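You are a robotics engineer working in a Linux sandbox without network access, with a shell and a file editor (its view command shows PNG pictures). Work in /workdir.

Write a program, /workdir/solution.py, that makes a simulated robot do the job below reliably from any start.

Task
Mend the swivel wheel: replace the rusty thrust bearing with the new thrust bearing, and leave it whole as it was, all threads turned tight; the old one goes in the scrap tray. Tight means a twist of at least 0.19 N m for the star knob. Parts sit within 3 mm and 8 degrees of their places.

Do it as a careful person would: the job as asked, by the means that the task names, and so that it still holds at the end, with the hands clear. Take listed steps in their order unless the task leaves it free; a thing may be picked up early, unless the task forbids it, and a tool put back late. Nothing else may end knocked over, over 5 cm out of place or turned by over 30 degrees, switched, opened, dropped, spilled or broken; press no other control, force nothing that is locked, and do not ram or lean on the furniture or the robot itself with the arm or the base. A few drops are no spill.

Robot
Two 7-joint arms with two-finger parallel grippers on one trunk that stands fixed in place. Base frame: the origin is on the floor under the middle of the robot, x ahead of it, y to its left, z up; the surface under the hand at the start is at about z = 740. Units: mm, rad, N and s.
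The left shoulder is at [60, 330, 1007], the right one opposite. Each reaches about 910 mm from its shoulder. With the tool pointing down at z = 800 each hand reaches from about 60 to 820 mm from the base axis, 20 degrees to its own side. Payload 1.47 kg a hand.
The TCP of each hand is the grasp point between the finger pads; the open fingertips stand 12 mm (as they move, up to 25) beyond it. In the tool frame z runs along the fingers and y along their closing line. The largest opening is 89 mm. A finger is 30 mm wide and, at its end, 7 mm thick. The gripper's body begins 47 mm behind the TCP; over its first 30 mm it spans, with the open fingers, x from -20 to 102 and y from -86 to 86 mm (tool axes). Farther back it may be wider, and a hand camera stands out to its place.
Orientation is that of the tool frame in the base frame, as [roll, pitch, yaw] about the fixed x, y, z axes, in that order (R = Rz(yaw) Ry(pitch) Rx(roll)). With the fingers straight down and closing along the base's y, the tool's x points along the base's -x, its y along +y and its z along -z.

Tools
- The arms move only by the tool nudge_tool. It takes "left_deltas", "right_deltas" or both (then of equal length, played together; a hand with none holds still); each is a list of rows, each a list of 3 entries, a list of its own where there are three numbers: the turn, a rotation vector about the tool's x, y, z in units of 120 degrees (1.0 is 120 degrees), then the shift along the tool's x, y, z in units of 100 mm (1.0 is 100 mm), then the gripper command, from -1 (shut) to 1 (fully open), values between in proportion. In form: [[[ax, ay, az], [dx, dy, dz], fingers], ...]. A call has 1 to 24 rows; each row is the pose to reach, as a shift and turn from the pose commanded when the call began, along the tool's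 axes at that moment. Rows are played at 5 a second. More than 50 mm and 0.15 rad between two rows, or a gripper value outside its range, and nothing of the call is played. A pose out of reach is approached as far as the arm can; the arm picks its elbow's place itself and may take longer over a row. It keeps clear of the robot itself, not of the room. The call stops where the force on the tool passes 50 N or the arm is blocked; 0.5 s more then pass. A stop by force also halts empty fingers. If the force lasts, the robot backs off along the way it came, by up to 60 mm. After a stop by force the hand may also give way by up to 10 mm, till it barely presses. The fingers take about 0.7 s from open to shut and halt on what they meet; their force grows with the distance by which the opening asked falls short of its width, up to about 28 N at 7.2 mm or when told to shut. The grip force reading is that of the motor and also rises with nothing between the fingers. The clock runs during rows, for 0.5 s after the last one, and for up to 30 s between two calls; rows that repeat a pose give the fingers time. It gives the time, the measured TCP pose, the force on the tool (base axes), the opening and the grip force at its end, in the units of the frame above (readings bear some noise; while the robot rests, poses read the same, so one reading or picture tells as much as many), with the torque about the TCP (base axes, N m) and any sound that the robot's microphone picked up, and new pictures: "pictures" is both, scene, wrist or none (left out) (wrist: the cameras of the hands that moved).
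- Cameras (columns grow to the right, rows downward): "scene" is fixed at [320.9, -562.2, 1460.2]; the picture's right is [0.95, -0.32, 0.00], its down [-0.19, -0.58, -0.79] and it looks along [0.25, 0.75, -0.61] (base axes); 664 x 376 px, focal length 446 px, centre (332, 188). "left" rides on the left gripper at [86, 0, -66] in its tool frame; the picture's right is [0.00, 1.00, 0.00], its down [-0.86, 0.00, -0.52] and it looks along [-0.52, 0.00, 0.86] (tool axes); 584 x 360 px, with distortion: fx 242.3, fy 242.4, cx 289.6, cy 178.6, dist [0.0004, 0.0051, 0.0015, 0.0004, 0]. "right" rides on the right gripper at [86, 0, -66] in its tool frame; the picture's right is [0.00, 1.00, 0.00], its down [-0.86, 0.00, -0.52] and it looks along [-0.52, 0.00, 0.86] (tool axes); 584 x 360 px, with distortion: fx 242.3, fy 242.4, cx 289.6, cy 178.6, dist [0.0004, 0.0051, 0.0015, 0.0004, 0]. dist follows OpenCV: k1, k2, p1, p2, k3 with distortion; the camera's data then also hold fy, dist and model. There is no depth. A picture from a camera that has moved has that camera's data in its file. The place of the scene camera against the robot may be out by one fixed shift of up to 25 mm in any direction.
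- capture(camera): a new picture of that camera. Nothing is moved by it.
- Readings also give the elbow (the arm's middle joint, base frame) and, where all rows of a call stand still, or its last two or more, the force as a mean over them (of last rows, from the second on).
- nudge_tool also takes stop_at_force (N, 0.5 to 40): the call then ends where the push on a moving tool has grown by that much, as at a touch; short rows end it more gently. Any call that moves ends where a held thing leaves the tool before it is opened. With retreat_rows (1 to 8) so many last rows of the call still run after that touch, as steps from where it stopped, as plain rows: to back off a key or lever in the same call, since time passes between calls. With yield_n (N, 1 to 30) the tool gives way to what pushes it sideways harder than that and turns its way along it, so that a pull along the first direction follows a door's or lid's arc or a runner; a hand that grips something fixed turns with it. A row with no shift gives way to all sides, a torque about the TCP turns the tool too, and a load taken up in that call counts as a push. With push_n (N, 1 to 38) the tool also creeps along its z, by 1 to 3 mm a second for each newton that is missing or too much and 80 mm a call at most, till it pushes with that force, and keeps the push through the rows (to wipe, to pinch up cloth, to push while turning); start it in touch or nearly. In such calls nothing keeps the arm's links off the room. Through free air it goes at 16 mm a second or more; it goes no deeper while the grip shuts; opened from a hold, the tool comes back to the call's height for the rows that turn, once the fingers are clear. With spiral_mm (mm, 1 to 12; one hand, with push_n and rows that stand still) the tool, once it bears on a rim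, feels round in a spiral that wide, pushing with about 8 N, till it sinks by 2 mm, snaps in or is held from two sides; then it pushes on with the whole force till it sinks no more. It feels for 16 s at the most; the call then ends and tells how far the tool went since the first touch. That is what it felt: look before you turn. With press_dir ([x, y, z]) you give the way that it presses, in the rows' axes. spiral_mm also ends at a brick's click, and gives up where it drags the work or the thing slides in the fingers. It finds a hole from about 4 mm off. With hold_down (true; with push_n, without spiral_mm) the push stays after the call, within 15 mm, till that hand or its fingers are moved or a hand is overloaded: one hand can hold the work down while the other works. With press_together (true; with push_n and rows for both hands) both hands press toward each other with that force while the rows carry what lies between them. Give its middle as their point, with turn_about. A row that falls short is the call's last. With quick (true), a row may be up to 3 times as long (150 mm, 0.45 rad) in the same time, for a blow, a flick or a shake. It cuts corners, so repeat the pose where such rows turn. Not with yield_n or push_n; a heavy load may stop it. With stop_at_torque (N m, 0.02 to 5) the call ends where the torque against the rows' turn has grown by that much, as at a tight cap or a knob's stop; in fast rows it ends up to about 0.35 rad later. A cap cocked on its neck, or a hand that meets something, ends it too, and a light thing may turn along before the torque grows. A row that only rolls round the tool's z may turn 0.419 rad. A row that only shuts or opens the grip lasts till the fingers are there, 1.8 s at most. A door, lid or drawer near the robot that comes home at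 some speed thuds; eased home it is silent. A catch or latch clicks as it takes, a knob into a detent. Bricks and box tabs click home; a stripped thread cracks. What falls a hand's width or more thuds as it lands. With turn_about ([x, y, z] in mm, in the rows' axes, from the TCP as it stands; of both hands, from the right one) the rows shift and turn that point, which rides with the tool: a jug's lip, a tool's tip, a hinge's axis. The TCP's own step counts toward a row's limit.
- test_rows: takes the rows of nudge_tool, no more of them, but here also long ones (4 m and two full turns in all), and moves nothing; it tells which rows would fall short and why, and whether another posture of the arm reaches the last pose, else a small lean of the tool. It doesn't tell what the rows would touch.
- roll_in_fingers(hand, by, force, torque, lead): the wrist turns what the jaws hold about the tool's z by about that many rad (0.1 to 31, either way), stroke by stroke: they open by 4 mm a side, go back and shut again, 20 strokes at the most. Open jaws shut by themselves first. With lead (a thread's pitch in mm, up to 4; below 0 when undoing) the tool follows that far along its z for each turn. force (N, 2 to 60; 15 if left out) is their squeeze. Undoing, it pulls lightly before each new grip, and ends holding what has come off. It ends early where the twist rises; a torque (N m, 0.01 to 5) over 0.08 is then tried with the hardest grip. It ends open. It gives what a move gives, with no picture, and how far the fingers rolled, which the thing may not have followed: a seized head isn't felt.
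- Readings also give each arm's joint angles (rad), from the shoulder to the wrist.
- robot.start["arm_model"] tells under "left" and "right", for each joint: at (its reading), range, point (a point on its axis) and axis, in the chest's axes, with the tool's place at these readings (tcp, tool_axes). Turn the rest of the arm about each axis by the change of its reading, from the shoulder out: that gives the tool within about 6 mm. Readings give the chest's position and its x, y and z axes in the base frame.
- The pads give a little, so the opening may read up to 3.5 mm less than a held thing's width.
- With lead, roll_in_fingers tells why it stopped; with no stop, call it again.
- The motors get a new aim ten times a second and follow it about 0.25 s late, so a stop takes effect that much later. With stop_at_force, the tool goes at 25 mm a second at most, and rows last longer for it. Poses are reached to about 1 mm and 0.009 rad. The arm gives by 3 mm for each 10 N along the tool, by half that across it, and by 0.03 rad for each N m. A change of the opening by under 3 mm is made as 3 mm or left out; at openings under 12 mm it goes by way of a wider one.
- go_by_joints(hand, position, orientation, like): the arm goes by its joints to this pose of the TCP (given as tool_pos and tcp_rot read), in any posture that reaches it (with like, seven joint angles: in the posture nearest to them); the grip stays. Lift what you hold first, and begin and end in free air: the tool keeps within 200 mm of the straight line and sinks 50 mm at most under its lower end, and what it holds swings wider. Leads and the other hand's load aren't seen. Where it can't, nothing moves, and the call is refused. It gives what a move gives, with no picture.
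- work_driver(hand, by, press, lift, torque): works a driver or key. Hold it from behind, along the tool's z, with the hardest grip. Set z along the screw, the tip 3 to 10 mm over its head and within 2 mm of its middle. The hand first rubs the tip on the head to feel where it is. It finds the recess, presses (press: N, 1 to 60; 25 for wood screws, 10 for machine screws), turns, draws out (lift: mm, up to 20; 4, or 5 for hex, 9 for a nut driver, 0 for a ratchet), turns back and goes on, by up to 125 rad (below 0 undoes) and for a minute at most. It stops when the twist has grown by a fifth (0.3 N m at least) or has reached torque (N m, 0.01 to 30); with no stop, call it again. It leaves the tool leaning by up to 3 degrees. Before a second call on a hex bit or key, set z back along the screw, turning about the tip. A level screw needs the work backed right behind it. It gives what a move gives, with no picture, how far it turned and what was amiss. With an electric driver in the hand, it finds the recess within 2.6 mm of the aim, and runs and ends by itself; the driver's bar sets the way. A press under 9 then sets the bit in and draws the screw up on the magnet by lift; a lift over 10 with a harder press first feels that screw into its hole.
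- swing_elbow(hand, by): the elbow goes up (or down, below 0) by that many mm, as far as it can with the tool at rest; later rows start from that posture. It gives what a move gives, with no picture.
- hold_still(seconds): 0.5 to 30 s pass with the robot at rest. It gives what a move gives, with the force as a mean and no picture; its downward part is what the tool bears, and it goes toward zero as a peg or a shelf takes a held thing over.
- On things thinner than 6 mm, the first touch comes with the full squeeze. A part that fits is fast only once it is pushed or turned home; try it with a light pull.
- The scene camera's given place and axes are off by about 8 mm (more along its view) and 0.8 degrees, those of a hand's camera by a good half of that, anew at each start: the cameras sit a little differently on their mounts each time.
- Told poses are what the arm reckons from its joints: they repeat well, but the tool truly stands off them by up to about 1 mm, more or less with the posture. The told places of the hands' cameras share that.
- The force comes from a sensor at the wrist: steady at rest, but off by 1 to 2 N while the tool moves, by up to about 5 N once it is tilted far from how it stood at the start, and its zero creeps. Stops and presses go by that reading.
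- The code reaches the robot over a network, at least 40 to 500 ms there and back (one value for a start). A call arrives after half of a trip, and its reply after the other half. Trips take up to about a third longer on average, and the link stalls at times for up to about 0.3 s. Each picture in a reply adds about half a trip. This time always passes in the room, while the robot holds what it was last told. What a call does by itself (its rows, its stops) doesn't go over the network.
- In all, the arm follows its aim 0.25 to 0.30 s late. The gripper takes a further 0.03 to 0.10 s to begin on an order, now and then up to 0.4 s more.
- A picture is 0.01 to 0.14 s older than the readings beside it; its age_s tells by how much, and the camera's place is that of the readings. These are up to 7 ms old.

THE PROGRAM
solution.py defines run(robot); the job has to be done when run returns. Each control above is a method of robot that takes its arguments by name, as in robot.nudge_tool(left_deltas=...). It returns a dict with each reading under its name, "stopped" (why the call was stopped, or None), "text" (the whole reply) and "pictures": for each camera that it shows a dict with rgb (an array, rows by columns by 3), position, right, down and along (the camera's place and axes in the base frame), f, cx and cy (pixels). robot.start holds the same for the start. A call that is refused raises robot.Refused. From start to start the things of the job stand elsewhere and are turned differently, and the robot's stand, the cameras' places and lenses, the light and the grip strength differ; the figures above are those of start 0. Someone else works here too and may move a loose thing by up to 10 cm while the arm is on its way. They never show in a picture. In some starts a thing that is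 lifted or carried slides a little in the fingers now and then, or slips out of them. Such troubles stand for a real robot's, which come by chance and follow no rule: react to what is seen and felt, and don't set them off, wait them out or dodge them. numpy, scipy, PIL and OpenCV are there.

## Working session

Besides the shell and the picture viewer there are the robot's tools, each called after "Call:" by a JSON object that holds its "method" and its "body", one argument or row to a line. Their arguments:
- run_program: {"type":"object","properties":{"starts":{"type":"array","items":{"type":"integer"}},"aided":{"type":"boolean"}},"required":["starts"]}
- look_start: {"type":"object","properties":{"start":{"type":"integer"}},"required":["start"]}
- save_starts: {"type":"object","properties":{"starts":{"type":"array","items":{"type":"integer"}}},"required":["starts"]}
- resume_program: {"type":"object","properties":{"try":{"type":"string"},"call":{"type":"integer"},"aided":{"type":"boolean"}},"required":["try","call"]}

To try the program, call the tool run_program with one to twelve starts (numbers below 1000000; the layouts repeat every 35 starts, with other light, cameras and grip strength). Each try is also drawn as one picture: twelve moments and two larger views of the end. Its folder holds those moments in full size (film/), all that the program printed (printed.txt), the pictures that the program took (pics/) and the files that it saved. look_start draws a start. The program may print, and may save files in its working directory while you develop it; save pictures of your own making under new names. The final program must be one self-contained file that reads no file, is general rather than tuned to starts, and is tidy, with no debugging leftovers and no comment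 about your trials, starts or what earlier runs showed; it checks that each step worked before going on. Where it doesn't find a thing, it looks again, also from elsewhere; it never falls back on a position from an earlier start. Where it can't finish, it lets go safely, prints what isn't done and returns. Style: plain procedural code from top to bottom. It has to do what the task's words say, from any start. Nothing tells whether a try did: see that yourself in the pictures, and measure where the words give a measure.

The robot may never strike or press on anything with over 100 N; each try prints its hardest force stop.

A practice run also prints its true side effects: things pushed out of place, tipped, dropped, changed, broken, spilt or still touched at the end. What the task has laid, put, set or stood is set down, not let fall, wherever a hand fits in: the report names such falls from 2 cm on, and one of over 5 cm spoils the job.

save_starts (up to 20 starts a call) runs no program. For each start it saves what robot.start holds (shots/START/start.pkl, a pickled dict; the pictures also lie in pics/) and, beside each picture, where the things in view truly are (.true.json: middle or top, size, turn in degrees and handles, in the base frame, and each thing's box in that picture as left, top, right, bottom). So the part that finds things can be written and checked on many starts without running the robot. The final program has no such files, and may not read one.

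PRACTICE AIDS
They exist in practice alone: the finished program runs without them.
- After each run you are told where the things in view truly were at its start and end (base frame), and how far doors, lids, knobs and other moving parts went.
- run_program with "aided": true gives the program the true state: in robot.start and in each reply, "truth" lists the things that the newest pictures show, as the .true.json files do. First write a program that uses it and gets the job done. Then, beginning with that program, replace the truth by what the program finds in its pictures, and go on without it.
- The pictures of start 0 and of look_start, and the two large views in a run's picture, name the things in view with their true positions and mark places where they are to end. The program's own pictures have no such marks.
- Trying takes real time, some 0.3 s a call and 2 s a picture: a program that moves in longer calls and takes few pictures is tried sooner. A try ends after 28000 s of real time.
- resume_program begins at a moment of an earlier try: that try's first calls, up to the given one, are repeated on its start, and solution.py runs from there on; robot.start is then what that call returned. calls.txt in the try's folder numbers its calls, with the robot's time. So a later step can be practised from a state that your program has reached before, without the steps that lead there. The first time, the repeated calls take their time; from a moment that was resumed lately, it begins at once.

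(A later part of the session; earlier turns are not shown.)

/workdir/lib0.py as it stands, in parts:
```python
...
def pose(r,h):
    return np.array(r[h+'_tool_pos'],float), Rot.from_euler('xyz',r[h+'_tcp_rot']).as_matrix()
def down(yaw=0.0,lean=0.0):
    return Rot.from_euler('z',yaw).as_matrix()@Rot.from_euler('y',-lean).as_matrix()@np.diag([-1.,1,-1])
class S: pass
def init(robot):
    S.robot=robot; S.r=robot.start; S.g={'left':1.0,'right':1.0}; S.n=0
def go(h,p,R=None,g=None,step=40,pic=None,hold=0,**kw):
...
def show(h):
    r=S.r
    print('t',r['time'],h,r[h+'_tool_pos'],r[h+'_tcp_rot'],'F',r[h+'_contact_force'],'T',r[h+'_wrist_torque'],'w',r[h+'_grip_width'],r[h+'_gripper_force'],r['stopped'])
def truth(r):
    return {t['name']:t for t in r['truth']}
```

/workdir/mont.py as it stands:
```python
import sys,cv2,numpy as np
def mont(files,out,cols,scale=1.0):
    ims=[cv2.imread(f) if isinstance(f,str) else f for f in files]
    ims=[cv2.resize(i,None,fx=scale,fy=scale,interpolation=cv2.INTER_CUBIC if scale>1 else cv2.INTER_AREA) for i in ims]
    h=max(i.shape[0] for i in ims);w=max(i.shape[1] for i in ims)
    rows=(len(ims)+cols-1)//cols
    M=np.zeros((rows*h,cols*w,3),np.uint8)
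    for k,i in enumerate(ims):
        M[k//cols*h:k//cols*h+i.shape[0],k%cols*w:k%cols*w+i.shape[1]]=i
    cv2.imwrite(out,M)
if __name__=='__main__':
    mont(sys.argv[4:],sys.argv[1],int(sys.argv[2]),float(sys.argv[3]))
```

View /workdir/v/a.png

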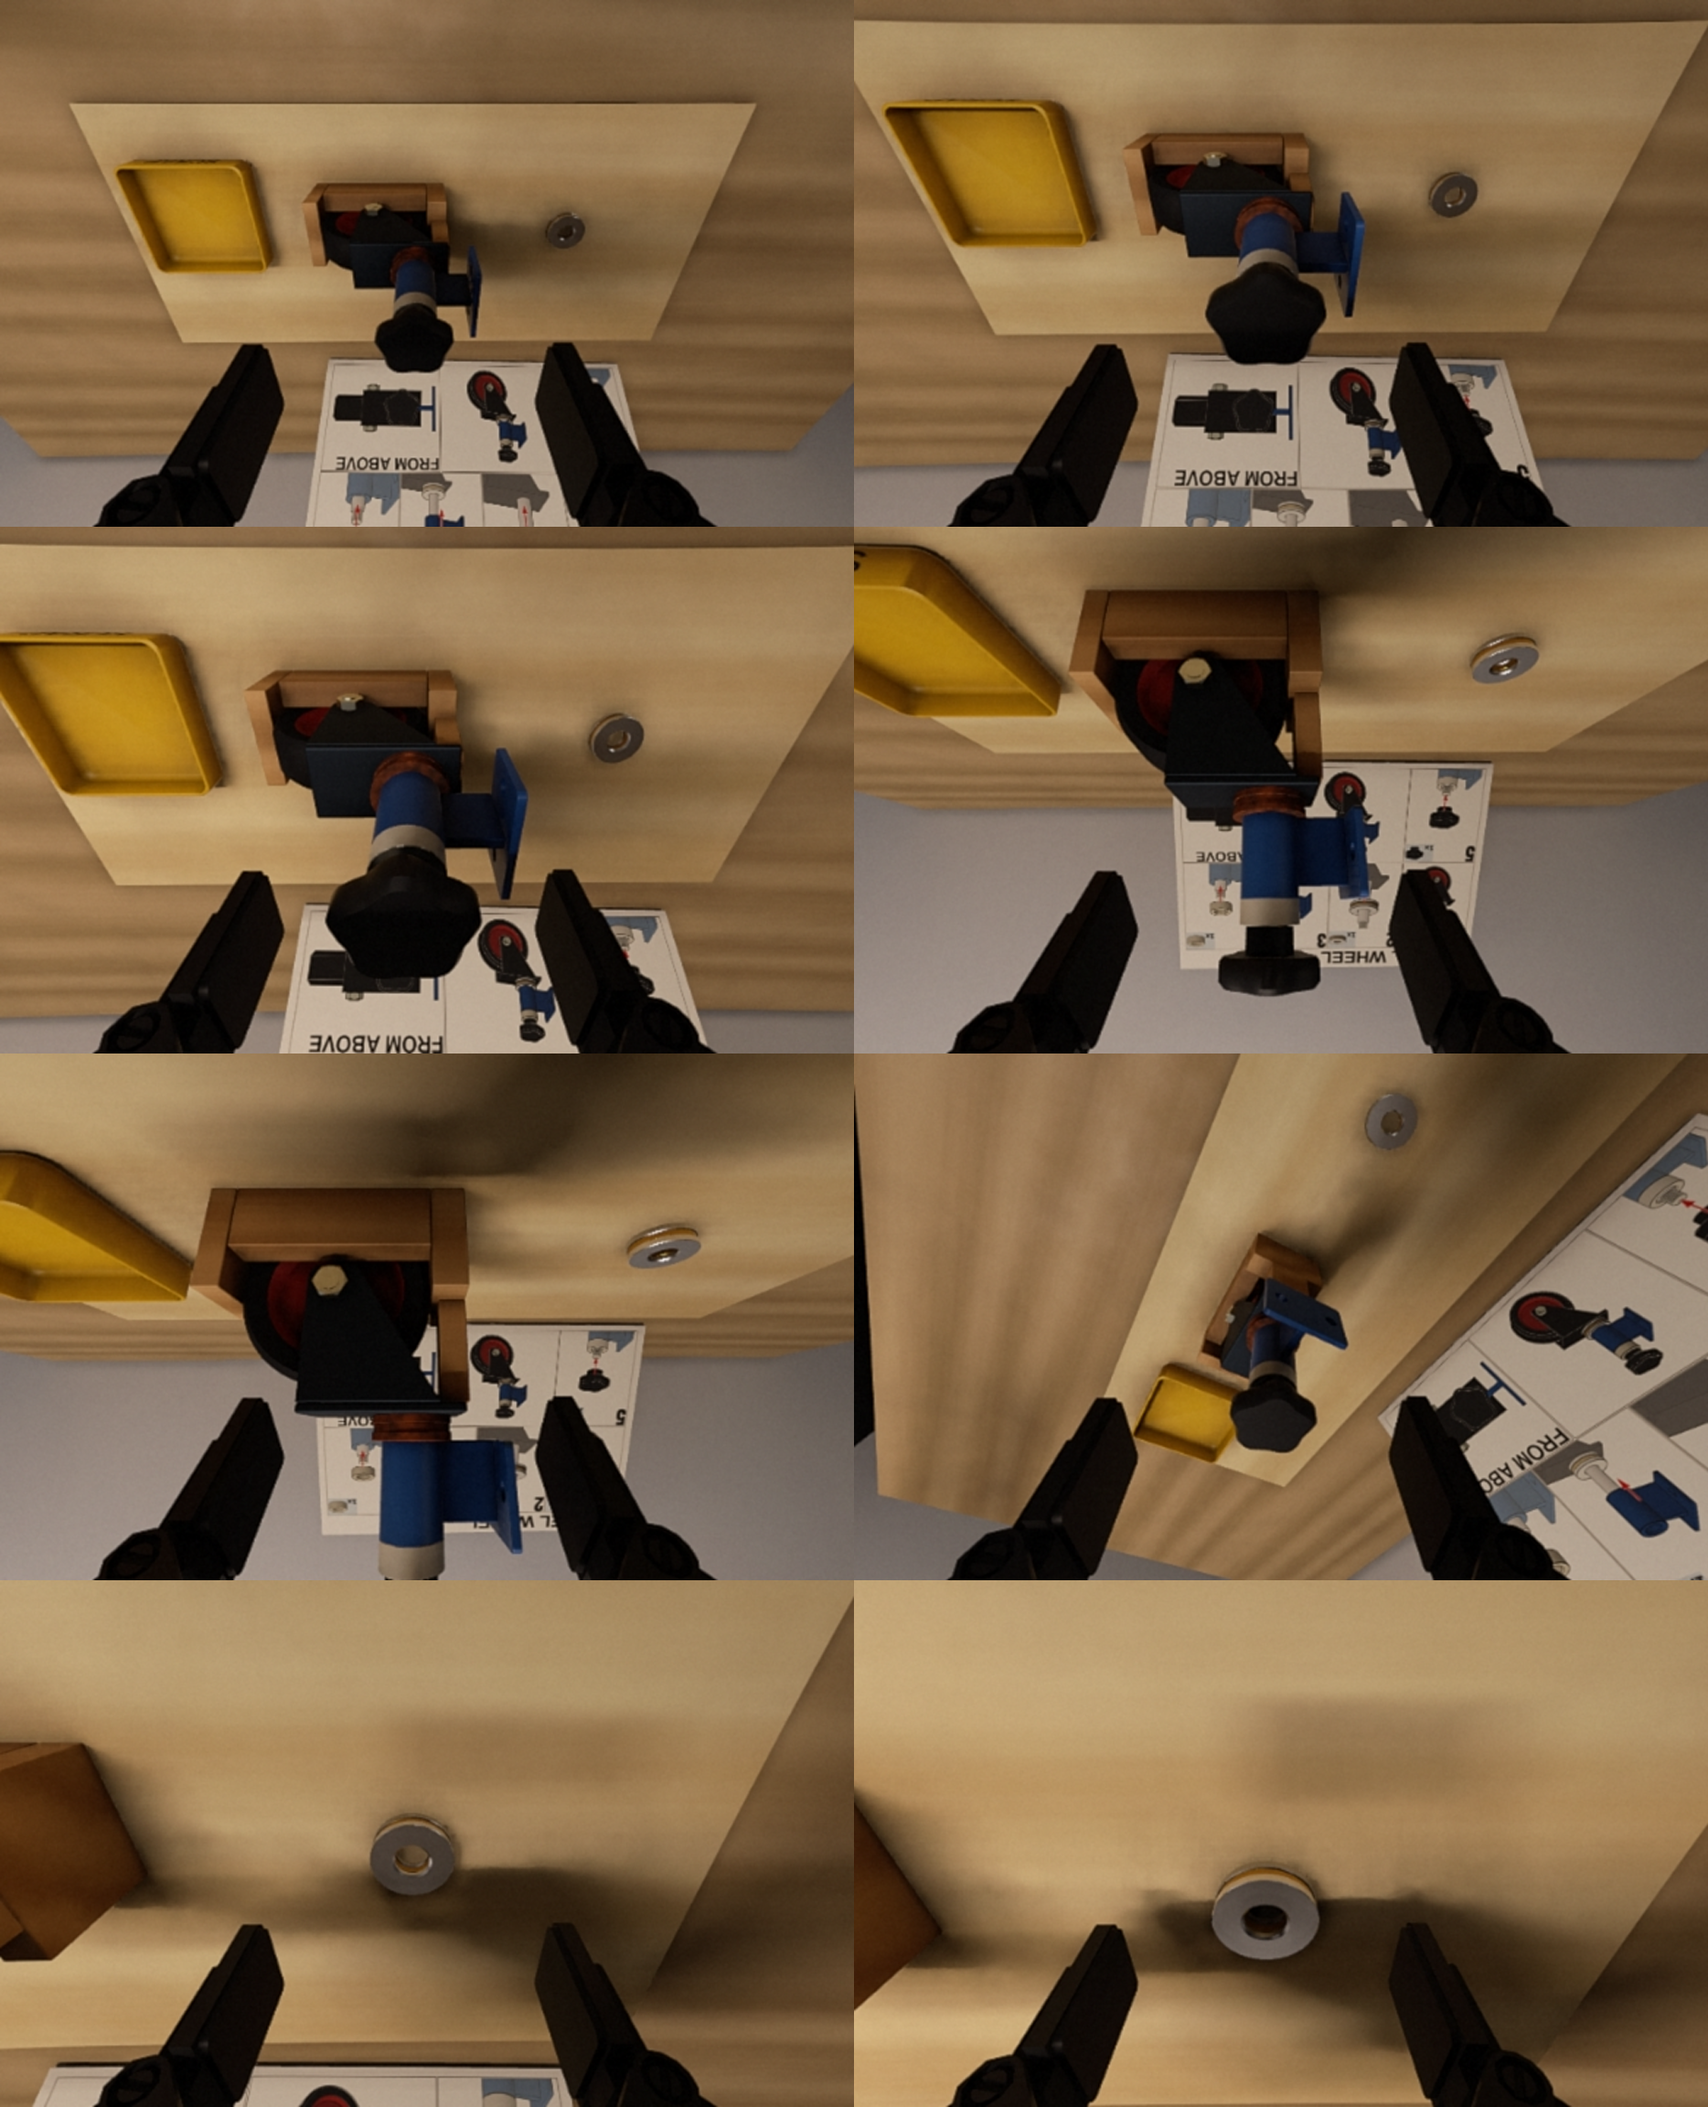

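```bash
cd /workdir
cat > e2.py <<'E'
def tr(r):
    if 'truth' in r:
        for t in r['truth']:
            if 'centre' in t and t['name'] in ('star knob','height collar','swivel bracket','rusty thrust bearing','new thrust bearing','swivel wheel fork'): print('     ',t['name'],t['centre'],t['yaw'],t['tilt'])
def run(robot):
    init(robot)
    T=truth(robot.start)
    c=np.array(T['star knob']['centre'])
    h='left'
    go('right',[300,-330,1150])
    go(h,[c[0],c[1],1000],down())
    for i in range(3):
        S.r=robot.nudge_tool(left_deltas=[[[0,0,0],[0,0,0],1]]); show(h)
    for i in range(4):
        go(h,[c[0],c[1],1000],down())
    for i in range(5):
        S.r=robot.nudge_tool(left_deltas=[[[0,0,0],[0.003,0,0],1]]); show(h)
    for i in range(5):
        S.r=robot.nudge_tool(left_deltas=[[[0,0,0],[0,0.003,0],1]]); show(h)
    for i in range(6):
        S.r=robot.nudge_tool(left_deltas=[[[0,0,0],[0,0,0.2*(-1)**i],1]]); show(h)
    go(h,[c[0],c[1],1000],down(1.5))
    go(h,[c[0],c[1],968],g=0.4,pic='wrist')
    go(h,[c[0],c[1],968])
    go(h,[c[0],c[1],968],g=-1,pic='wrist'); tr(S.r)
    for i in range(4):
        S.r=robot.roll_in_fingers(hand=h,by=-6.28,force=25,lead=-2.0); show(h); print(S.r['text'].split('chest axes')[1]); print([k for k in S.r if not k.startswith(('left','right'))])
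        r=robot.capture(camera=h); tr(r)
E
cat lib0.py e2.py > solution.py
```

```text
(no output)
```

Call:
{"method": "run_program", "body": {
  "starts": [0],
  "aided": true
}}

```text
start 0: the program ran to its end; ended at 173 s after 37 calls; force stops 0; side effects: none; picture: runs/004_start0/film.png
truly, at the start (base frame, mm): new thrust bearing middle [594.0, 264.0, 758.0], turned -144.0 degrees; swivel bracket middle [575.0, 115.0, 898.0], turned -90.0 degrees; height collar middle [575.0, 100.0, 925.0], turned -90.0 degrees; star knob middle [575.0, 100.0, 945.0], turned -90.0 degrees; rusty thrust bearing middle [575.0, 100.0, 871.0], turned -90.0 degrees; scrap top [575.0, -125.0, 756.0], turned -90.0 degrees; swivel wheel fork middle [575.0, 68.0, 848.0], turned -90.0 degrees
truly, at the end (base frame, mm): new thrust bearing middle [594.0, 264.0, 758.0], turned -144.0 degrees; swivel bracket middle [575.0, 115.0, 898.0], turned -91.0 degrees; height collar middle [575.0, 100.0, 925.0], turned -91.0 degrees; star knob middle [575.0, 101.0, 952.0], turned -100.0 degrees; rusty thrust bearing middle [575.0, 100.0, 871.0], turned -90.0 degrees; scrap top [575.0, -125.0, 756.0], turned -90.0 degrees; swivel wheel fork middle [575.0, 69.0, 848.0], turned -90.0 degrees; swivel wheel kit board middle [615.0, 100.0, 800.0], turned -90.0 degrees; scrap tray middle [575.0, -125.0, 766.0], turned -90.0 degrees; swivel wheel leaflet middle [907.0, 179.0, 873.0], turned -92.0 degrees
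 -90.0 0
t 67.9 left [574.5, 100.4, 970.6] [3.141, 0.0, 1.482] F [0.0, 0.0, 0.0] T [0.01, 0.0, 0.0] w 65.6 0.0 None
: [[1.0, 0.0, 0.0], [0.0, 1.0, 0.0], [0.0, 0.0, 1.0]]
fingers rolled: -6.283
strokes: 4
['stopped', 'text', 'time', 'chest position', 'chest axes', 'fingers rolled', 'strokes', 'truth', 'pictures']
      new thrust bearing [594.0, 264.0, 758.0] -144.0 0
      swivel bracket [574.0, 115.0, 898.0] -90.0 0
      height collar [575.0, 100.0, 925.0] -90.0 0
      star knob [575.0, 100.0, 947.0] -93.0 0
      rusty thrust bearing [575.0, 100.0, 871.0] -90.0 0
      swivel wheel fork [575.0, 68.0, 848.0] -89.0 0
t 102.2 left [574.8, 100.3, 972.4] [-3.134, 0.002, 1.477] F [0.1, 0.1, -0.1] T [-0.01, 0.01, 0.0] w 64.8 0.0 None
: [[1.0, 0.0, 0.0], [0.0, 1.0, 0.0], [0.0, 0.0, 1.0]]
fingers rolled: -6.283
strokes: 3
['stopped', 'text', 'time', 'chest position', 'chest axes', 'fingers rolled', 'strokes', 'truth', 'pictures']
      new thrust bearing [594.0, 264.0, 758.0] -144.0 0
      swivel bracket [575.0, 115.0, 898.0] -90.0 0
      height collar [575.0, 100.0, 925.0] -90.0 0
      star knob [575.0, 100.0, 949.0] -94.0 0
      rusty thrust bearing [575.0, 100.0, 871.0] -90.0 0
      swivel wheel fork [575.0, 68.0, 848.0] -90.0 0
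t 137.1 left [575.5, 100.8, 975.1] [3.134, 0.016, 1.435] F [0.0, 0.1, -0.2] T [-0.02, 0.0, 0.0] w 64.8 0.1 None
: [[1.0, 0.0, 0.0], [0.0, 1.0, 0.0], [0.0, 0.0, 1.0]]
fingers rolled: -6.283
strokes: 3
['stopped', 'text', 'time', 'chest position', 'chest axes', 'fingers rolled', 'strokes', 'truth', 'pictures']
      new thrust bearing [594.0, 264.0, 758.0] -144.0 0
      swivel bracket [575.0, 115.0, 898.0] -90.0 0
      height collar [575.0, 100.0, 925.0] -90.0 0
      star knob [575.0, 100.0, 950.0] -98.0 0
      rusty thrust bearing [575.0, 100.0, 871.0] -90.0 0
      swivel wheel fork [575.0, 68.0, 848.0] -90.0 0
t 172.3 left [575.6, 101.0, 978.2] [3.13, 0.01, 1.428] F [-0.1, -0.1, -0.1] T [0.02, -0.01, 0.0] w 64.8 0.1 None
: [[1.0, 0.0, 0.0], [0.0, 1.0, 0.0], [0.0, 0.0, 1.0]]
fingers rolled: -6.283
strokes: 3
['stopped', 'text', 'time', 'chest position', 'chest axes', 'fingers rolled', 'strokes', 'truth', 'pictures']
      new thrust bearing [594.0, 264.0, 758.0] -144.0 0
      swivel bracket [575.0, 115.0, 898.0] -91.0 0
      height collar [575.0, 100.0, 925.0] -91.0 0
      star knob [575.0, 101.0, 952.0] -100.0 0
      rusty thrust bearing [575.0, 100.0, 871.0] -90.0 0
      swivel wheel fork [575.0, 69.0, 848.0] -90.0 0
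```

```bash
cd /workdir; d=$(ls -d runs/* | tail -1); echo $d; cut -c1-300 $d/printed.txt | grep -v '^$' | head -70; ls $d/pics/*.png
```

```text
runs/004_start0
t 2.8 right [300.5, -329.5, 1150.6] [-3.141, 0.0, 3.141] F [0.0, 0.2, 0.1] T [-0.03, -0.01, 0.0] w 88.7 0.1 None
t 5.3 left [575.5, 99.8, 999.7] [3.14, -0.002, 3.141] F [-0.1, 0.3, -0.1] T [-0.04, -0.02, 0.0] w 88.7 0.0 None
t 6.3 left [575.3, 99.7, 1000.1] [-3.141, 0.0, 3.141] F [0.0, 0.0, -0.1] T [0.0, 0.01, -0.01] w 88.7 0.0 None
t 7.2 left [575.4, 99.6, 1000.0] [-3.141, 0.0, 3.141] F [0.0, 0.0, 0.0] T [0.0, 0.0, -0.01] w 88.7 0.1 None
t 8.2 left [575.4, 99.7, 1000.0] [-3.141, 0.0, 3.141] F [0.0, 0.0, 0.1] T [-0.01, 0.0, 0.0] w 88.7 0.0 None
t 9.1 left [574.3, 99.9, 1000.5] [-3.141, 0.0, -3.14] F [0.1, 0.0, 0.0] T [0.02, 0.02, 0.0] w 88.7 0.0 None
t 10.1 left [575.3, 99.5, 999.0] [-3.141, 0.0, 3.141] F [0.1, 0.0, 0.1] T [0.01, 0.02, 0.0] w 88.7 0.0 None
t 11.0 left [574.6, 100.9, 1000.3] [-3.141, 0.0, -3.14] F [-0.1, 0.2, -0.1] T [-0.04, 0.0, -0.01] w 88.7 0.0 None
t 12.0 left [575.3, 99.5, 999.9] [-3.141, 0.0, 3.141] F [0.0, 0.0, 0.1] T [0.0, 0.01, 0.0] w 88.7 0.0 None
t 12.9 left [575.3, 99.6, 1000.1] [-3.141, 0.0, -3.14] F [0.1, 0.2, 0.2] T [-0.02, 0.03, 0.0] w 88.7 0.1 None
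t 13.9 left [575.3, 99.6, 1000.1] [-3.141, 0.0, -3.14] F [0.1, 0.0, 0.0] T [0.0, 0.02, 0.0] w 88.7 0.1 None
t 14.8 left [574.2, 100.1, 1000.3] [-3.141, 0.0, -3.14] F [-0.1, 0.1, 0.2] T [-0.01, -0.01, 0.0] w 88.7 0.0 None
t 15.8 left [574.2, 100.0, 1000.2] [-3.141, 0.0, 3.141] F [0.0, 0.0, 0.1] T [-0.01, 0.0, 0.0] w 88.7 0.1 None
t 16.7 left [574.2, 100.0, 1000.2] [-3.141, 0.0, -3.14] F [0.0, 0.0, 0.2] T [-0.01, 0.01, 0.0] w 88.7 0.2 None
t 17.7 left [574.2, 100.0, 1000.2] [-3.141, 0.0, -3.14] F [0.0, 0.1, 0.2] T [-0.01, 0.0, 0.0] w 88.7 0.1 None
t 18.6 left [574.2, 100.0, 1000.2] [-3.141, 0.0, -3.14] F [0.0, -0.1, 0.1] T [0.02, 0.0, 0.01] w 88.7 0.0 None
t 19.6 left [573.3, 100.4, 999.9] [-3.141, 0.0, -3.14] F [0.1, 0.2, 0.0] T [-0.02, 0.01, 0.0] w 88.7 0.1 None
t 20.5 left [573.4, 101.3, 1000.1] [-3.141, 0.0, -3.14] F [0.3, 0.1, -0.1] T [-0.01, 0.05, 0.0] w 88.7 0.2 None
t 21.5 left [573.4, 101.2, 1000.2] [-3.141, 0.0, -3.14] F [0.3, 0.1, 0.0] T [-0.01, 0.05, 0.0] w 88.7 0.2 None
t 22.4 left [573.8, 101.6, 980.7] [-3.141, 0.0, -3.14] F [0.3, 0.3, 0.0] T [-0.04, 0.04, -0.01] w 88.7 0.1 None
t 23.4 left [573.2, 101.1, 1000.4] [-3.141, 0.0, 3.141] F [-0.1, 0.3, 0.0] T [-0.03, 0.0, 0.0] w 88.7 0.1 None
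t 24.5 left [574.0, 101.7, 979.7] [-3.141, 0.0, -3.14] F [0.0, 0.1, 0.0] T [-0.01, 0.0, 0.0] w 88.7 0.1 None
t 25.4 left [573.3, 101.0, 999.8] [-3.141, 0.0, 3.141] F [0.4, 0.0, 0.2] T [0.0, 0.07, 0.0] w 88.7 0.0 None
t 26.4 left [574.4, 101.1, 980.0] [-3.141, 0.0, -3.14] F [0.4, 0.1, 0.2] T [0.0, 0.05, 0.0] w 88.7 0.1 None
t 27.3 left [573.7, 100.8, 1001.0] [-3.141, 0.002, 3.141] F [0.0, 0.1, 0.2] T [-0.02, 0.01, 0.01] w 88.7 0.0 None
t 30.5 left [574.9, 100.3, 999.5] [3.14, 0.0, -1.641] F [0.1, 0.1, 0.1] T [-0.03, 0.02, 0.0] w 88.7 0.1 None
t 31.9 left [575.3, 100.5, 967.4] [3.14, 0.0, -1.642] F [-0.1, 0.0, -0.2] T [-0.01, -0.01, 0.0] w 62.1 0.0 None
t 33.1 left [574.9, 99.4, 968.7] [3.14, 0.0, -1.642] F [-0.2, -0.1, -0.1] T [0.02, -0.02, 0.0] w 62.1 0.0 None
t 34.8 left [575.0, 99.6, 968.4] [-3.141, -0.002, -1.644] F [-1.5, -1.8, 2.6] T [-0.02, -0.03, 0.05] w 44.4 27.6 None
      new thrust bearing [594.0, 264.0, 758.0] -144.0 0
      swivel bracket [575.0, 115.0, 898.0] -90.0 0
      height collar [575.0, 100.0, 925.0] -90.0 0
      star knob [575.0, 100.0, 945.0] -90.0 0
      rusty thrust bearing [575.0, 100.0, 871.0] -90.0 0
      swivel wheel fork [575.0, 68.0, 848.0] -90.0 0
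t 67.9 left [574.5, 100.4, 970.6] [3.141, 0.0, 1.482] F [0.0, 0.0, 0.0] T [0.01, 0.0, 0.0] w 65.6 0.0 None
: [[1.0, 0.0, 0.0], [0.0, 1.0, 0.0], [0.0, 0.0, 1.0]]
fingers rolled: -6.283
strokes: 4
['stopped', 'text', 'time', 'chest position', 'chest axes', 'fingers rolled', 'strokes', 'truth', 'pictures']
      new thrust bearing [594.0, 264.0, 758.0] -144.0 0
      swivel bracket [574.0, 115.0, 898.0] -90.0 0
      height collar [575.0, 100.0, 925.0] -90.0 0
      star knob [575.0, 100.0, 947.0] -93.0 0
      rusty thrust bearing [575.0, 100.0, 871.0] -90.0 0
      swivel wheel fork [575.0, 68.0, 848.0] -89.0 0
t 102.2 left [574.8, 100.3, 972.4] [-3.134, 0.002, 1.477] F [0.1, 0.1, -0.1] T [-0.01, 0.01, 0.0] w 64.8 0.0 None
: [[1.0, 0.0, 0.0], [0.0, 1.0, 0.0], [0.0, 0.0, 1.0]]
fingers rolled: -6.283
strokes: 3
['stopped', 'text', 'time', 'chest position', 'chest axes', 'fingers rolled', 'strokes', 'truth', 'pictures']
      new thrust bearing [594.0, 264.0, 758.0] -144.0 0
      swivel bracket [575.0, 115.0, 898.0] -90.0 0
      height collar [575.0, 100.0, 925.0] -90.0 0
      star knob [575.0, 100.0, 949.0] -94.0 0
      rusty thrust bearing [575.0, 100.0, 871.0] -90.0 0
      swivel wheel fork [575.0, 68.0, 848.0] -90.0 0
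t 137.1 left [575.5, 100.8, 975.1] [3.134, 0.016, 1.435] F [0.0, 0.1, -0.2] T [-0.02, 0.0, 0.0] w 64.8 0.1 None
: [[1.0, 0.0, 0.0], [0.0, 1.0, 0.0], [0.0, 0.0, 1.0]]
fingers rolled: -6.283
strokes: 3
['stopped', 'text', 'time', 'chest position', 'chest axes', 'fingers rolled', 'strokes', 'truth', 'pictures']
      new thrust bearing [594.0, 264.0, 758.0] -144.0 0
      swivel bracket [575.0, 115.0, 898.0] -90.0 0
      height collar [575.0, 100.0, 925.0] -90.0 0
      star knob [575.0, 100.0, 950.0] -98.0 0
      rusty thrust bearing [575.0, 100.0, 871.0] -90.0 0
      swivel wheel fork [575.0, 68.0, 848.0] -90.0 0
t 172.3 left [575.6, 101.0, 978.2] [3.13, 0.01, 1.428] F [-0.1, -0.1, -0.1] T [0.02, -0.01, 0.0] w 64.8 0.1 None
: [[1.0, 0.0, 0.0], [0.0, 1.0, 0.0], [0.0, 0.0, 1.0]]
runs/004_start0/pics/000_left.png
runs/004_start0/pics/000_right.png
runs/004_start0/pics/000_scene.png
runs/004_start0/pics/032_left.png
runs/004_start0/pics/034_left.png
runs/004_start0/pics/037_left.png
runs/004_start0/pics/040_left.png
runs/004_start0/pics/043_left.png
runs/004_start0/pics/046_left.png
```

```bash
cd /workdir
cat >> lib0.py <<'E'
def tr(r=None,h='left'):
    if r is None: r=S.robot.capture(camera=h)
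    if 'truth' in r:
        print('      ',' | '.join(f"{t['name'].split()[0]}-{t['name'].split()[-1]} {t['centre']} {t['yaw']} {t['tilt']}" for t in r['truth'] if 'centre' in t and t['name'] in ('star knob','height collar','swivel bracket','rusty thrust bearing','new thrust bearing','swivel wheel fork')).replace('.0',''))
def tail(r): return r['text'].split('chest axes')[1].split('\n',1)[-1].replace('\n',' ; ')
def grip(h,w,n=1):
    S.g[h]=float(np.clip(w/44.5-1,-1,1))
    S.r=S.robot.nudge_tool(**{h+'_deltas':[[[0,0,0],[0,0,0],S.g[h]]]*n}); show(h)
E
cat > e3.py <<'E'
def run(robot):
    init(robot)
    print(list(robot.start))
    h='left'
    S.r=robot.hold_still(seconds=0.5)
    S.g[h]=0.45
    go(h,[575,100,975],down(-1.7))
    S.r=robot.roll_in_fingers(hand=h,by=-31,force=25,lead=-1.75); show(h); print(tail(S.r))
    tr()
    S.g[h]=-1
    p,R=pose(S.r,h)
    go(h,p+[0,0,20],step=5,stop_at_force=10); tr()
    go(h,[575,100,1020],down(np.pi)); go(h,[575,100,1020],down(np.pi/2)); go(h,[575,100,1020],down()); tr()
    go(h,[530,350,1000]); go(h,[530,350,810]); go(h,[530,350,770],step=2.5,stop_at_force=3); grip(h,65); tr()
    go(h,[530,350,850]); tr()
    go(h,[530,350,1000]); go(h,[575,100,1000]); tr()
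    go(h,[575,100,946],g=0.2); tr()
    grip(h,0); tr()
    go(h,[575,100,990],step=5,stop_at_force=10); tr()
    go(h,[530,270,1000]); go(h,[530,270,810]); go(h,[530,270,760],step=2.5,stop_at_force=3); grip(h,55); tr()
    go(h,[530,270,850]); tr()
    go(h,[530,270,1000]); go(h,[575,114,1000],g=1); tr()
    go(h,[575,114,918]); tr()
    grip(h,0); tr()
    go(h,[575,114,1000],step=5,stop_at_force=10); tr()
    go(h,[640,360,1000]); go(h,[640,360,820]); go(h,[640,360,760],step=2.5,stop_at_force=3); tr(); grip(h,89); tr()
    go(h,[640,360,860]); tr()
    go(h,[600,320,900]); tr()
    go(h,[600,320,1000]); go(h,[575,100,1000],g=0.2); tr()
    go(h,[575,100,960]); tr()
    go(h,[575,100,920]); tr()
    go(h,[575,100,880],step=2.5,stop_at_force=3); tr()
    go(h,[575,100,1000],g=1)
    go(h,[505,100,1000]);go(h,[515,100,910],down(0,0.7)); tr()
E
cat lib0.py e3.py > solution.py; tail -3 runs/004_start0/calls.txt
```

```text
35 137.3 s capture
36 172.3 s roll_in_fingers
37 172.5 s capture
```

Call:
{"method": "resume_program", "body": {
  "try": "runs/004_start0",
  "call": 37,
  "aided": true
}}

```text
start 0: the program ran to its end; ended at 322 s after 65 calls; force stops 0; side effects: none; picture: runs/005_start0/film.png
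truly, at the start (base frame, mm): new thrust bearing middle [594.0, 264.0, 758.0], turned -144.0 degrees; swivel bracket middle [575.0, 115.0, 898.0], turned -90.0 degrees; height collar middle [575.0, 100.0, 925.0], turned -90.0 degrees; star knob middle [575.0, 100.0, 945.0], turned -90.0 degrees; rusty thrust bearing middle [575.0, 100.0, 871.0], turned -90.0 degrees; scrap top [575.0, -125.0, 756.0], turned -90.0 degrees; swivel wheel fork middle [575.0, 68.0, 848.0], turned -90.0 degrees
truly, at the end (base frame, mm): new thrust bearing middle [594.0, 264.0, 758.0], turned -144.0 degrees; swivel bracket middle [640.0, 359.0, 773.0], turned -90.0 degrees; height collar middle [530.0, 269.0, 758.0], turned -89.0 degrees; star knob middle [531.0, 349.0, 765.0], turned 0.0 degrees; rusty thrust bearing middle [575.0, 101.0, 871.0], turned -90.0 degrees; scrap top [575.0, -125.0, 756.0], turned -90.0 degrees; swivel wheel fork middle [575.0, 68.0, 848.0], turned -90.0 degrees; swivel wheel kit board middle [615.0, 100.0, 800.0], turned -90.0 degrees; scrap tray middle [575.0, -125.0, 766.0], turned -90.0 degrees; swivel wheel leaflet middle [907.0, 179.0, 873.0], turned -92.0 degrees
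 320.7, 900.0] [3.14, 0.0, -3.138] F [0.0, 0.8, -0.5] T [-0.1, 0.02, -0.01] w 88.4 0.0 None
       new-bearing [594, 264, 758] -144 0 | swivel-bracket [640, 359, 773] -90 0 | height-collar [530, 269, 758] -89 0 | star-knob [531, 349, 765] 0 0 | rusty-bearing [575, 101, 871] -90 0 | swivel-fork [575, 68, 848] -89 0
t 307.6 left [600.7, 319.7, 1001.2] [-3.14, 0.0, -3.14] F [0.2, 0.4, 0.0] T [-0.03, 0.03, 0.0] w 88.4 0.0 None
t 309.6 left [574.8, 99.8, 999.6] [3.141, -0.003, 3.14] F [0.2, 0.4, 0.2] T [-0.05, 0.03, 0.0] w 53.6 0.0 None
       new-bearing [594, 264, 758] -144 0 | swivel-bracket [640, 359, 773] -90 0 | height-collar [530, 269, 758] -89 0 | star-knob [531, 349, 765] 0 0 | rusty-bearing [575, 101, 871] -90 0 | swivel-fork [575, 68, 848] -89 0
t 311.0 left [574.6, 100.4, 960.2] [-3.14, -0.002, 3.138] F [0.1, 0.2, 0.0] T [-0.02, 0.01, 0.0] w 53.6 0.1 None
       new-bearing [594, 264, 758] -144 0 | swivel-bracket [640, 359, 773] -90 0 | height-collar [530, 269, 758] -89 0 | star-knob [531, 349, 765] 0 0 | rusty-bearing [575, 101, 871] -90 0 | swivel-fork [575, 68, 848] -89 0
t 312.6 left [574.5, 99.3, 919.9] [-3.14, -0.003, 3.138] F [-0.1, 0.0, 0.3] T [-0.02, 0.0, 0.01] w 53.6 0.0 None
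       new-bearing [594, 264, 758] -144 0 | swivel-bracket [640, 359, 773] -90 0 | height-collar [530, 269, 758] -89 0 | star-knob [531, 349, 765] 0 0 | rusty-bearing [575, 101, 871] -90 0 | swivel-fork [575, 68, 848] -89 0
t 315.9 left [575.2, 99.7, 897.1] [-3.138, -0.002, 3.138] F [-0.4, 0.5, 0.7] T [-0.05, -0.03, 0.0] w 53.6 0.1 stopped in row 11 (left hand): the force on the tool changed by as much as was asked; the commanded pose now lies on the row's line, as far along as the tool got
       new-bearing [594, 264, 758] -144 0 | swivel-bracket [640, 359, 773] -90 0 | height-collar [530, 269, 758] -89 0 | star-knob [531, 349, 765] 0 0 | rusty-bearing [575, 101, 871] -90 0 | swivel-fork [575, 68, 848] -90 0
t 317.7 left [575.2, 100.2, 1000.0] [-3.138, -0.002, 3.138] F [0.1, 0.0, -0.2] T [0.01, 0.02, 0.0] w 88.4 0.0 None
t 319.0 left [504.3, 99.4, 1000.1] [-3.138, 0.0, 3.138] F [-0.3, 0.1, 0.1] T [-0.01, -0.04, 0.0] w 88.4 0.0 None
t 321.0 left [514.8, 100.4, 909.9] [3.14, 0.698, -3.14] F [-0.1, 0.4, -0.3] T [-0.02, -0.01, -0.07] w 88.4 0.0 None
       new-bearing [594, 264, 758] -144 0 | swivel-bracket [640, 359, 773] -90 0 | height-collar [530, 269, 758] -89 0 | star-knob [531, 349, 765] 0 0 | rusty-bearing [575, 101, 871] -90 0 | swivel-fork [575, 68, 848] -90 0
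```

```bash
cd /workdir; d=$(ls -d runs/* | tail -1); echo $d; cut -c1-230 $d/printed.txt | grep -v '^$' | head -90; ls $d/pics/*.png | xargs -n1 basename | tr '\n' ' '
```

```text
runs/005_start0
['stopped', 'text', 'time', 'left_tool_pos', 'left_tcp_rot', 'left_contact_force', 'left_wrist_torque', 'left_grip_width', 'left_gripper_force', 'left_joint angles', 'left_elbow', 'right_tool_pos', 'right_tcp_rot', 'right_contact_
t 174.8 left [575.8, 100.1, 975.4] [3.142, 0.0, 1.443] F [-0.1, 0.3, 0.2] T [-0.02, -0.02, 0.0] w 64.8 0.1 None
t 235.0 left [574.7, 100.6, 984.9] [3.137, 0.007, 2.486] F [0.1, 0.2, -0.5] T [-0.03, 0.02, 0.0] w 44.0 27.6 it has come off its thread and is still held
fingers rolled: -13.614 ; strokes: 5 ; stopped: it has come off its thread and is still held
       new-bearing [594, 264, 758] -144 0 | swivel-bracket [574, 115, 898] -90 0 | height-collar [574, 100, 925] -90 0 | star-knob [575, 100, 961] -39 0 | rusty-bearing [575, 100, 871] -90 0 | swivel-fork [575, 68, 848] -90 0
t 236.9 left [574.5, 100.7, 1004.6] [3.137, 0.007, 2.486] F [-0.1, 0.3, -0.5] T [-0.04, -0.01, -0.01] w 44.0 27.9 None
       new-bearing [594, 264, 758] -144 0 | swivel-bracket [574, 115, 898] -90 0 | height-collar [574, 100, 925] -90 0 | star-knob [575, 100, 981] -39 0 | rusty-bearing [575, 100, 871] -90 0 | swivel-fork [575, 68, 848] -90 0
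t 241.6 left [574.9, 99.8, 1020.3] [3.14, -0.002, 0.002] F [0.0, 0.4, -0.4] T [-0.06, 0.0, 0.0] w 44.0 27.1 None
t 244.8 left [575.1, 99.9, 1019.5] [-3.142, 0.004, -1.571] F [-0.1, 0.1, -0.2] T [-0.01, -0.01, 0.0] w 44.0 27.3 None
t 247.9 left [575.2, 100.9, 1019.9] [-3.14, -0.002, 3.14] F [-0.2, 0.1, -0.5] T [-0.01, -0.03, 0.01] w 43.5 27.5 None
       new-bearing [594, 264, 758] -144 0 | swivel-bracket [574, 115, 898] -90 0 | height-collar [574, 100, 925] -90 0 | star-knob [576, 100, 990] 0 0 | rusty-bearing [575, 100, 871] -90 0 | swivel-fork [575, 68, 848] -90 0
t 251.8 left [529.7, 349.6, 1000.0] [3.141, -0.002, 3.142] F [0.1, 0.3, -0.3] T [-0.03, 0.01, 0.0] w 43.5 27.3 None
t 253.6 left [530.1, 348.9, 809.8] [-3.14, -0.002, 3.142] F [0.0, 0.1, -0.4] T [-0.01, 0.0, 0.0] w 43.5 26.9 None
t 256.1 left [530.2, 349.6, 794.7] [-3.14, -0.002, 3.142] F [-0.2, 0.4, 0.2] T [-0.04, -0.01, 0.01] w 43.5 27.1 stopped in row 8 (left hand): the force on the tool changed by as much as was asked; the commanded pose now lies on th
t 257.2 left [530.2, 349.6, 794.7] [-3.14, -0.002, 3.142] F [-0.1, 0.4, 0.0] T [-0.06, -0.02, 0.01] w 64.8 0.0 None
       new-bearing [594, 264, 758] -144 0 | swivel-bracket [574, 115, 898] -90 0 | height-collar [574, 100, 925] -90 0 | star-knob [531, 349, 765] 0 0 | rusty-bearing [575, 100, 871] -90 0 | swivel-fork [575, 68, 848] -90 0
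t 258.7 left [529.9, 350.5, 849.7] [-3.142, -0.001, -3.14] F [-0.1, 0.5, 0.0] T [-0.07, -0.01, 0.0] w 64.8 0.0 None
       new-bearing [594, 264, 758] -144 0 | swivel-bracket [574, 115, 898] -90 0 | height-collar [574, 100, 925] -90 0 | star-knob [531, 349, 765] 0 0 | rusty-bearing [575, 100, 871] -90 0 | swivel-fork [575, 68, 848] -90 0
t 260.6 left [530.3, 350.1, 1000.1] [-3.14, 0.0, -3.14] F [0.3, 0.4, -0.2] T [-0.03, 0.04, 0.0] w 64.8 0.1 None
t 263.6 left [573.9, 101.0, 1000.1] [-3.14, -0.001, 3.141] F [0.3, 0.4, -0.1] T [-0.05, 0.04, 0.01] w 64.8 0.1 None
       new-bearing [594, 264, 758] -144 0 | swivel-bracket [574, 115, 898] -90 0 | height-collar [574, 100, 925] -90 0 | star-knob [531, 349, 765] 0 0 | rusty-bearing [575, 100, 871] -90 0 | swivel-fork [575, 68, 848] -90 0
t 265.1 left [575.6, 99.0, 947.0] [-3.14, 0.0, 3.141] F [-0.3, -0.1, 0.2] T [-0.01, -0.04, 0.0] w 53.6 0.2 None
       new-bearing [594, 264, 758] -144 0 | swivel-bracket [574, 115, 898] -90 0 | height-collar [574, 100, 925] -90 0 | star-knob [531, 349, 765] 0 0 | rusty-bearing [575, 100, 871] -90 0 | swivel-fork [575, 68, 848] -90 0
t 267.7 left [575.4, 99.2, 946.9] [-3.142, 0.0, 3.141] F [0.0, 1.6, 0.2] T [0.0, -0.04, -0.01] w 29.9 27.4 None
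       new-bearing [594, 264, 758] -144 0 | swivel-bracket [574, 114, 898] -90 0 | height-collar [575, 99, 925] -89 0 | star-knob [531, 349, 765] 0 0 | rusty-bearing [575, 100, 871] -90 0 | swivel-fork [575, 68, 848] -90 0
t 270.6 left [574.7, 99.3, 989.0] [-3.142, -0.001, 3.141] F [0.1, 0.2, -0.1] T [-0.03, 0.02, 0.0] w 29.9 27.3 None
       new-bearing [594, 264, 758] -144 0 | swivel-bracket [574, 115, 898] -90 0 | height-collar [574, 99, 967] -89 0 | star-knob [531, 349, 765] 0 0 | rusty-bearing [574, 100, 871] -90 0 | swivel-fork [575, 68, 848] -90 0
t 272.9 left [529.8, 270.8, 999.8] [-3.142, -0.001, 3.141] F [0.1, 0.5, -0.1] T [-0.06, 0.0, 0.0] w 29.9 27.8 None
t 274.8 left [529.8, 269.0, 809.7] [-3.14, -0.001, 3.141] F [-0.2, 0.1, -0.1] T [-0.02, -0.03, 0.01] w 29.9 28.1 None
t 278.4 left [530.8, 269.1, 779.4] [-3.14, -0.001, 3.141] F [-0.4, 0.4, 0.5] T [-0.03, -0.04, 0.0] w 29.9 28.0 stopped in row 14 (left hand): the force on the tool changed by as much as was asked; the commanded pose now lies on th
t 279.5 left [530.7, 269.1, 779.4] [-3.14, -0.001, 3.141] F [-0.2, 0.4, 0.3] T [-0.06, -0.03, 0.01] w 54.7 0.0 None
       new-bearing [594, 264, 758] -144 0 | swivel-bracket [574, 115, 898] -90 0 | height-collar [530, 269, 758] -89 0 | star-knob [531, 349, 765] 0 0 | rusty-bearing [574, 100, 871] -90 0 | swivel-fork [575, 68, 848] -90 0
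t 281.0 left [529.1, 271.1, 850.4] [-3.14, 0.0, 3.141] F [-0.2, 0.5, -0.1] T [-0.07, -0.03, 0.01] w 54.7 0.0 None
       new-bearing [594, 264, 758] -144 0 | swivel-bracket [574, 115, 898] -90 0 | height-collar [530, 269, 758] -89 0 | star-knob [531, 349, 765] 0 0 | rusty-bearing [574, 100, 871] -90 0 | swivel-fork [575, 68, 848] -90 0
t 283.1 left [530.9, 269.4, 1000.2] [-3.14, 0.0, 3.141] F [-0.1, 0.0, 0.1] T [0.01, -0.01, -0.01] w 54.7 0.0 None
t 284.8 left [575.4, 114.5, 999.0] [3.14, -0.003, -3.14] F [0.3, 0.5, 0.3] T [-0.06, 0.03, 0.0] w 88.7 0.0 None
       new-bearing [594, 264, 758] -144 0 | swivel-bracket [574, 115, 898] -90 0 | height-collar [530, 269, 758] -89 0 | star-knob [531, 349, 765] 0 0 | rusty-bearing [574, 100, 871] -90 0 | swivel-fork [575, 68, 848] -90 0
t 286.5 left [574.7, 113.4, 918.2] [-3.142, -0.001, 3.141] F [-0.1, 0.1, 0.1] T [-0.02, -0.01, 0.0] w 88.7 0.1 None
       new-bearing [594, 264, 758] -144 0 | swivel-bracket [574, 115, 898] -90 0 | height-collar [530, 269, 758] -89 0 | star-knob [531, 349, 765] 0 0 | rusty-bearing [574, 100, 871] -90 0 | swivel-fork [575, 68, 848] -90 0
t 288.8 left [574.7, 113.7, 918.5] [3.14, 0.0, -3.14] F [0.6, 1.8, 0.3] T [0.09, -0.02, 0.01] w 58.8 27.8 None
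       new-bearing [594, 264, 758] -144 0 | swivel-bracket [574, 113, 898] -90 0 | height-collar [530, 269, 758] -89 0 | star-knob [531, 349, 765] 0 0 | rusty-bearing [574, 99, 871] -90 0 | swivel-fork [575, 68, 848] -90 0
t 293.3 left [574.9, 113.6, 999.9] [-3.142, 0.0, -3.14] F [-0.1, 0.2, -2.5] T [-0.02, -0.02, 0.0] w 58.8 28.4 None
       new-bearing [594, 264, 758] -144 0 | swivel-bracket [574, 114, 980] -90 0 | height-collar [530, 269, 758] -89 0 | star-knob [531, 349, 765] 0 0 | rusty-bearing [575, 101, 871] -90 0 | swivel-fork [575, 69, 848] -89 0
t 295.8 left [641.3, 360.8, 999.3] [-3.14, -0.001, -3.14] F [-0.2, -0.2, -2.5] T [0.02, -0.03, 0.0] w 58.8 27.8 None
t 297.7 left [639.5, 359.1, 819.7] [-3.142, -0.001, -3.14] F [-0.1, 0.4, -2.6] T [-0.05, -0.01, -0.01] w 58.8 28.0 None
t 301.0 left [639.7, 359.0, 793.1] [-3.142, -0.001, -3.14] F [0.0, 0.4, -2.2] T [-0.04, 0.02, 0.0] w 58.8 28.0 stopped in row 13 (left hand): the force on the tool changed by as much as was asked; the commanded pose now lies on th
       new-bearing [594, 264, 758] -144 0 | swivel-bracket [639, 359, 773] -90 0 | height-collar [530, 269, 758] -89 0 | star-knob [531, 349, 765] 0 0 | rusty-bearing [575, 101, 871] -90 0 | swivel-fork [575, 68, 848] -89 0
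t 302.7 left [639.8, 359.0, 793.2] [-3.142, -0.001, -3.14] F [0.1, 0.3, 0.2] T [-0.04, 0.01, 0.0] w 88.4 0.1 None
       new-bearing [594, 264, 758] -144 0 | swivel-bracket [640, 359, 773] -90 0 | height-collar [530, 269, 758] -89 0 | star-knob [531, 349, 765] 0 0 | rusty-bearing [575, 101, 871] -90 0 | swivel-fork [575, 68, 848] -89 0
t 304.2 left [640.0, 361.0, 859.4] [-3.142, -0.001, -3.14] F [0.0, 0.3, -0.4] T [-0.03, -0.01, 0.0] w 88.4 0.0 None
       new-bearing [594, 264, 758] -144 0 | swivel-bracket [640, 359, 773] -90 0 | height-collar [530, 269, 758] -89 0 | star-knob [531, 349, 765] 0 0 | rusty-bearing [575, 101, 871] -90 0 | swivel-fork [575, 68, 848] -89 0
t 305.7 left [599.6, 320.7, 900.0] [3.14, 0.0, -3.138] F [0.0, 0.8, -0.5] T [-0.1, 0.02, -0.01] w 88.4 0.0 None
       new-bearing [594, 264, 758] -144 0 | swivel-bracket [640, 359, 773] -90 0 | height-collar [530, 269, 758] -89 0 | star-knob [531, 349, 765] 0 0 | rusty-bearing [575, 101, 871] -90 0 | swivel-fork [575, 68, 848] -89 0
t 307.6 left [600.7, 319.7, 1001.2] [-3.14, 0.0, -3.14] F [0.2, 0.4, 0.0] T [-0.03, 0.03, 0.0] w 88.4 0.0 None
t 309.6 left [574.8, 99.8, 999.6] [3.141, -0.003, 3.14] F [0.2, 0.4, 0.2] T [-0.05, 0.03, 0.0] w 53.6 0.0 None
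       new-bearing [594, 264, 758] -144 0 | swivel-bracket [640, 359, 773] -90 0 | height-collar [530, 269, 758] -89 0 | star-knob [531, 349, 765] 0 0 | rusty-bearing [575, 101, 871] -90 0 | swivel-fork [575, 68, 848] -89 0
t 311.0 left [574.6, 100.4, 960.2] [-3.14, -0.002, 3.138] F [0.1, 0.2, 0.0] T [-0.02, 0.01, 0.0] w 53.6 0.1 None
       new-bearing [594, 264, 758] -144 0 | swivel-bracket [640, 359, 773] -90 0 | height-collar [530, 269, 758] -89 0 | star-knob [531, 349, 765] 0 0 | rusty-bearing [575, 101, 871] -90 0 | swivel-fork [575, 68, 848] -89 0
t 312.6 left [574.5, 99.3, 919.9] [-3.14, -0.003, 3.138] F [-0.1, 0.0, 0.3] T [-0.02, 0.0, 0.01] w 53.6 0.0 None
       new-bearing [594, 264, 758] -144 0 | swivel-bracket [640, 359, 773] -90 0 | height-collar [530, 269, 758] -89 0 | star-knob [531, 349, 765] 0 0 | rusty-bearing [575, 101, 871] -90 0 | swivel-fork [575, 68, 848] -89 0
t 315.9 left [575.2, 99.7, 897.1] [-3.138, -0.002, 3.138] F [-0.4, 0.5, 0.7] T [-0.05, -0.03, 0.0] w 53.6 0.1 stopped in row 11 (left hand): the force on the tool changed by as much as was asked; the commanded pose now lies on the
       new-bearing [594, 264, 758] -144 0 | swivel-bracket [640, 359, 773] -90 0 | height-collar [530, 269, 758] -89 0 | star-knob [531, 349, 765] 0 0 | rusty-bearing [575, 101, 871] -90 0 | swivel-fork [575, 68, 848] -90 0
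t 317.7 left [575.2, 100.2, 1000.0] [-3.138, -0.002, 3.138] F [0.1, 0.0, -0.2] T [0.01, 0.02, 0.0] w 88.4 0.0 None
t 319.0 left [504.3, 99.4, 1000.1] [-3.138, 0.0, 3.138] F [-0.3, 0.1, 0.1] T [-0.01, -0.04, 0.0] w 88.4 0.0 None
t 321.0 left [514.8, 100.4, 909.9] [3.14, 0.698, -3.14] F [-0.1, 0.4, -0.3] T [-0.02, -0.01, -0.07] w 88.4 0.0 None
       new-bearing [594, 264, 758] -144 0 | swivel-bracket [640, 359, 773] -90 0 | height-collar [530, 269, 758] -89 0 | star-knob [531, 349, 765] 0 0 | rusty-bearing [575, 101, 871] -90 0 | swivel-fork [575, 68, 848] -90 0
047_left.png 052_left.png 054_left.png 059_left.png 064_left.png 066_left.png 070_left.png 072_left.png 074_left.png 076_left.png 082_left.png 084_left.png 087_left.png 089_left.png 091_left.png 094_left.png 098_left.png 100_left.png 102_left.png 104_left.png 108_left.png 110_left.png 112_left.png 114_left.png 118_left.png 
```

```bash
cd /workdir
python3 mont.py v/a.png 3 1.1 runs/005_start0/pics/{054,059,066,070,076,082,087,089,094,104,108,110,112,114,118}_left.png
```

```text
(no output)
```

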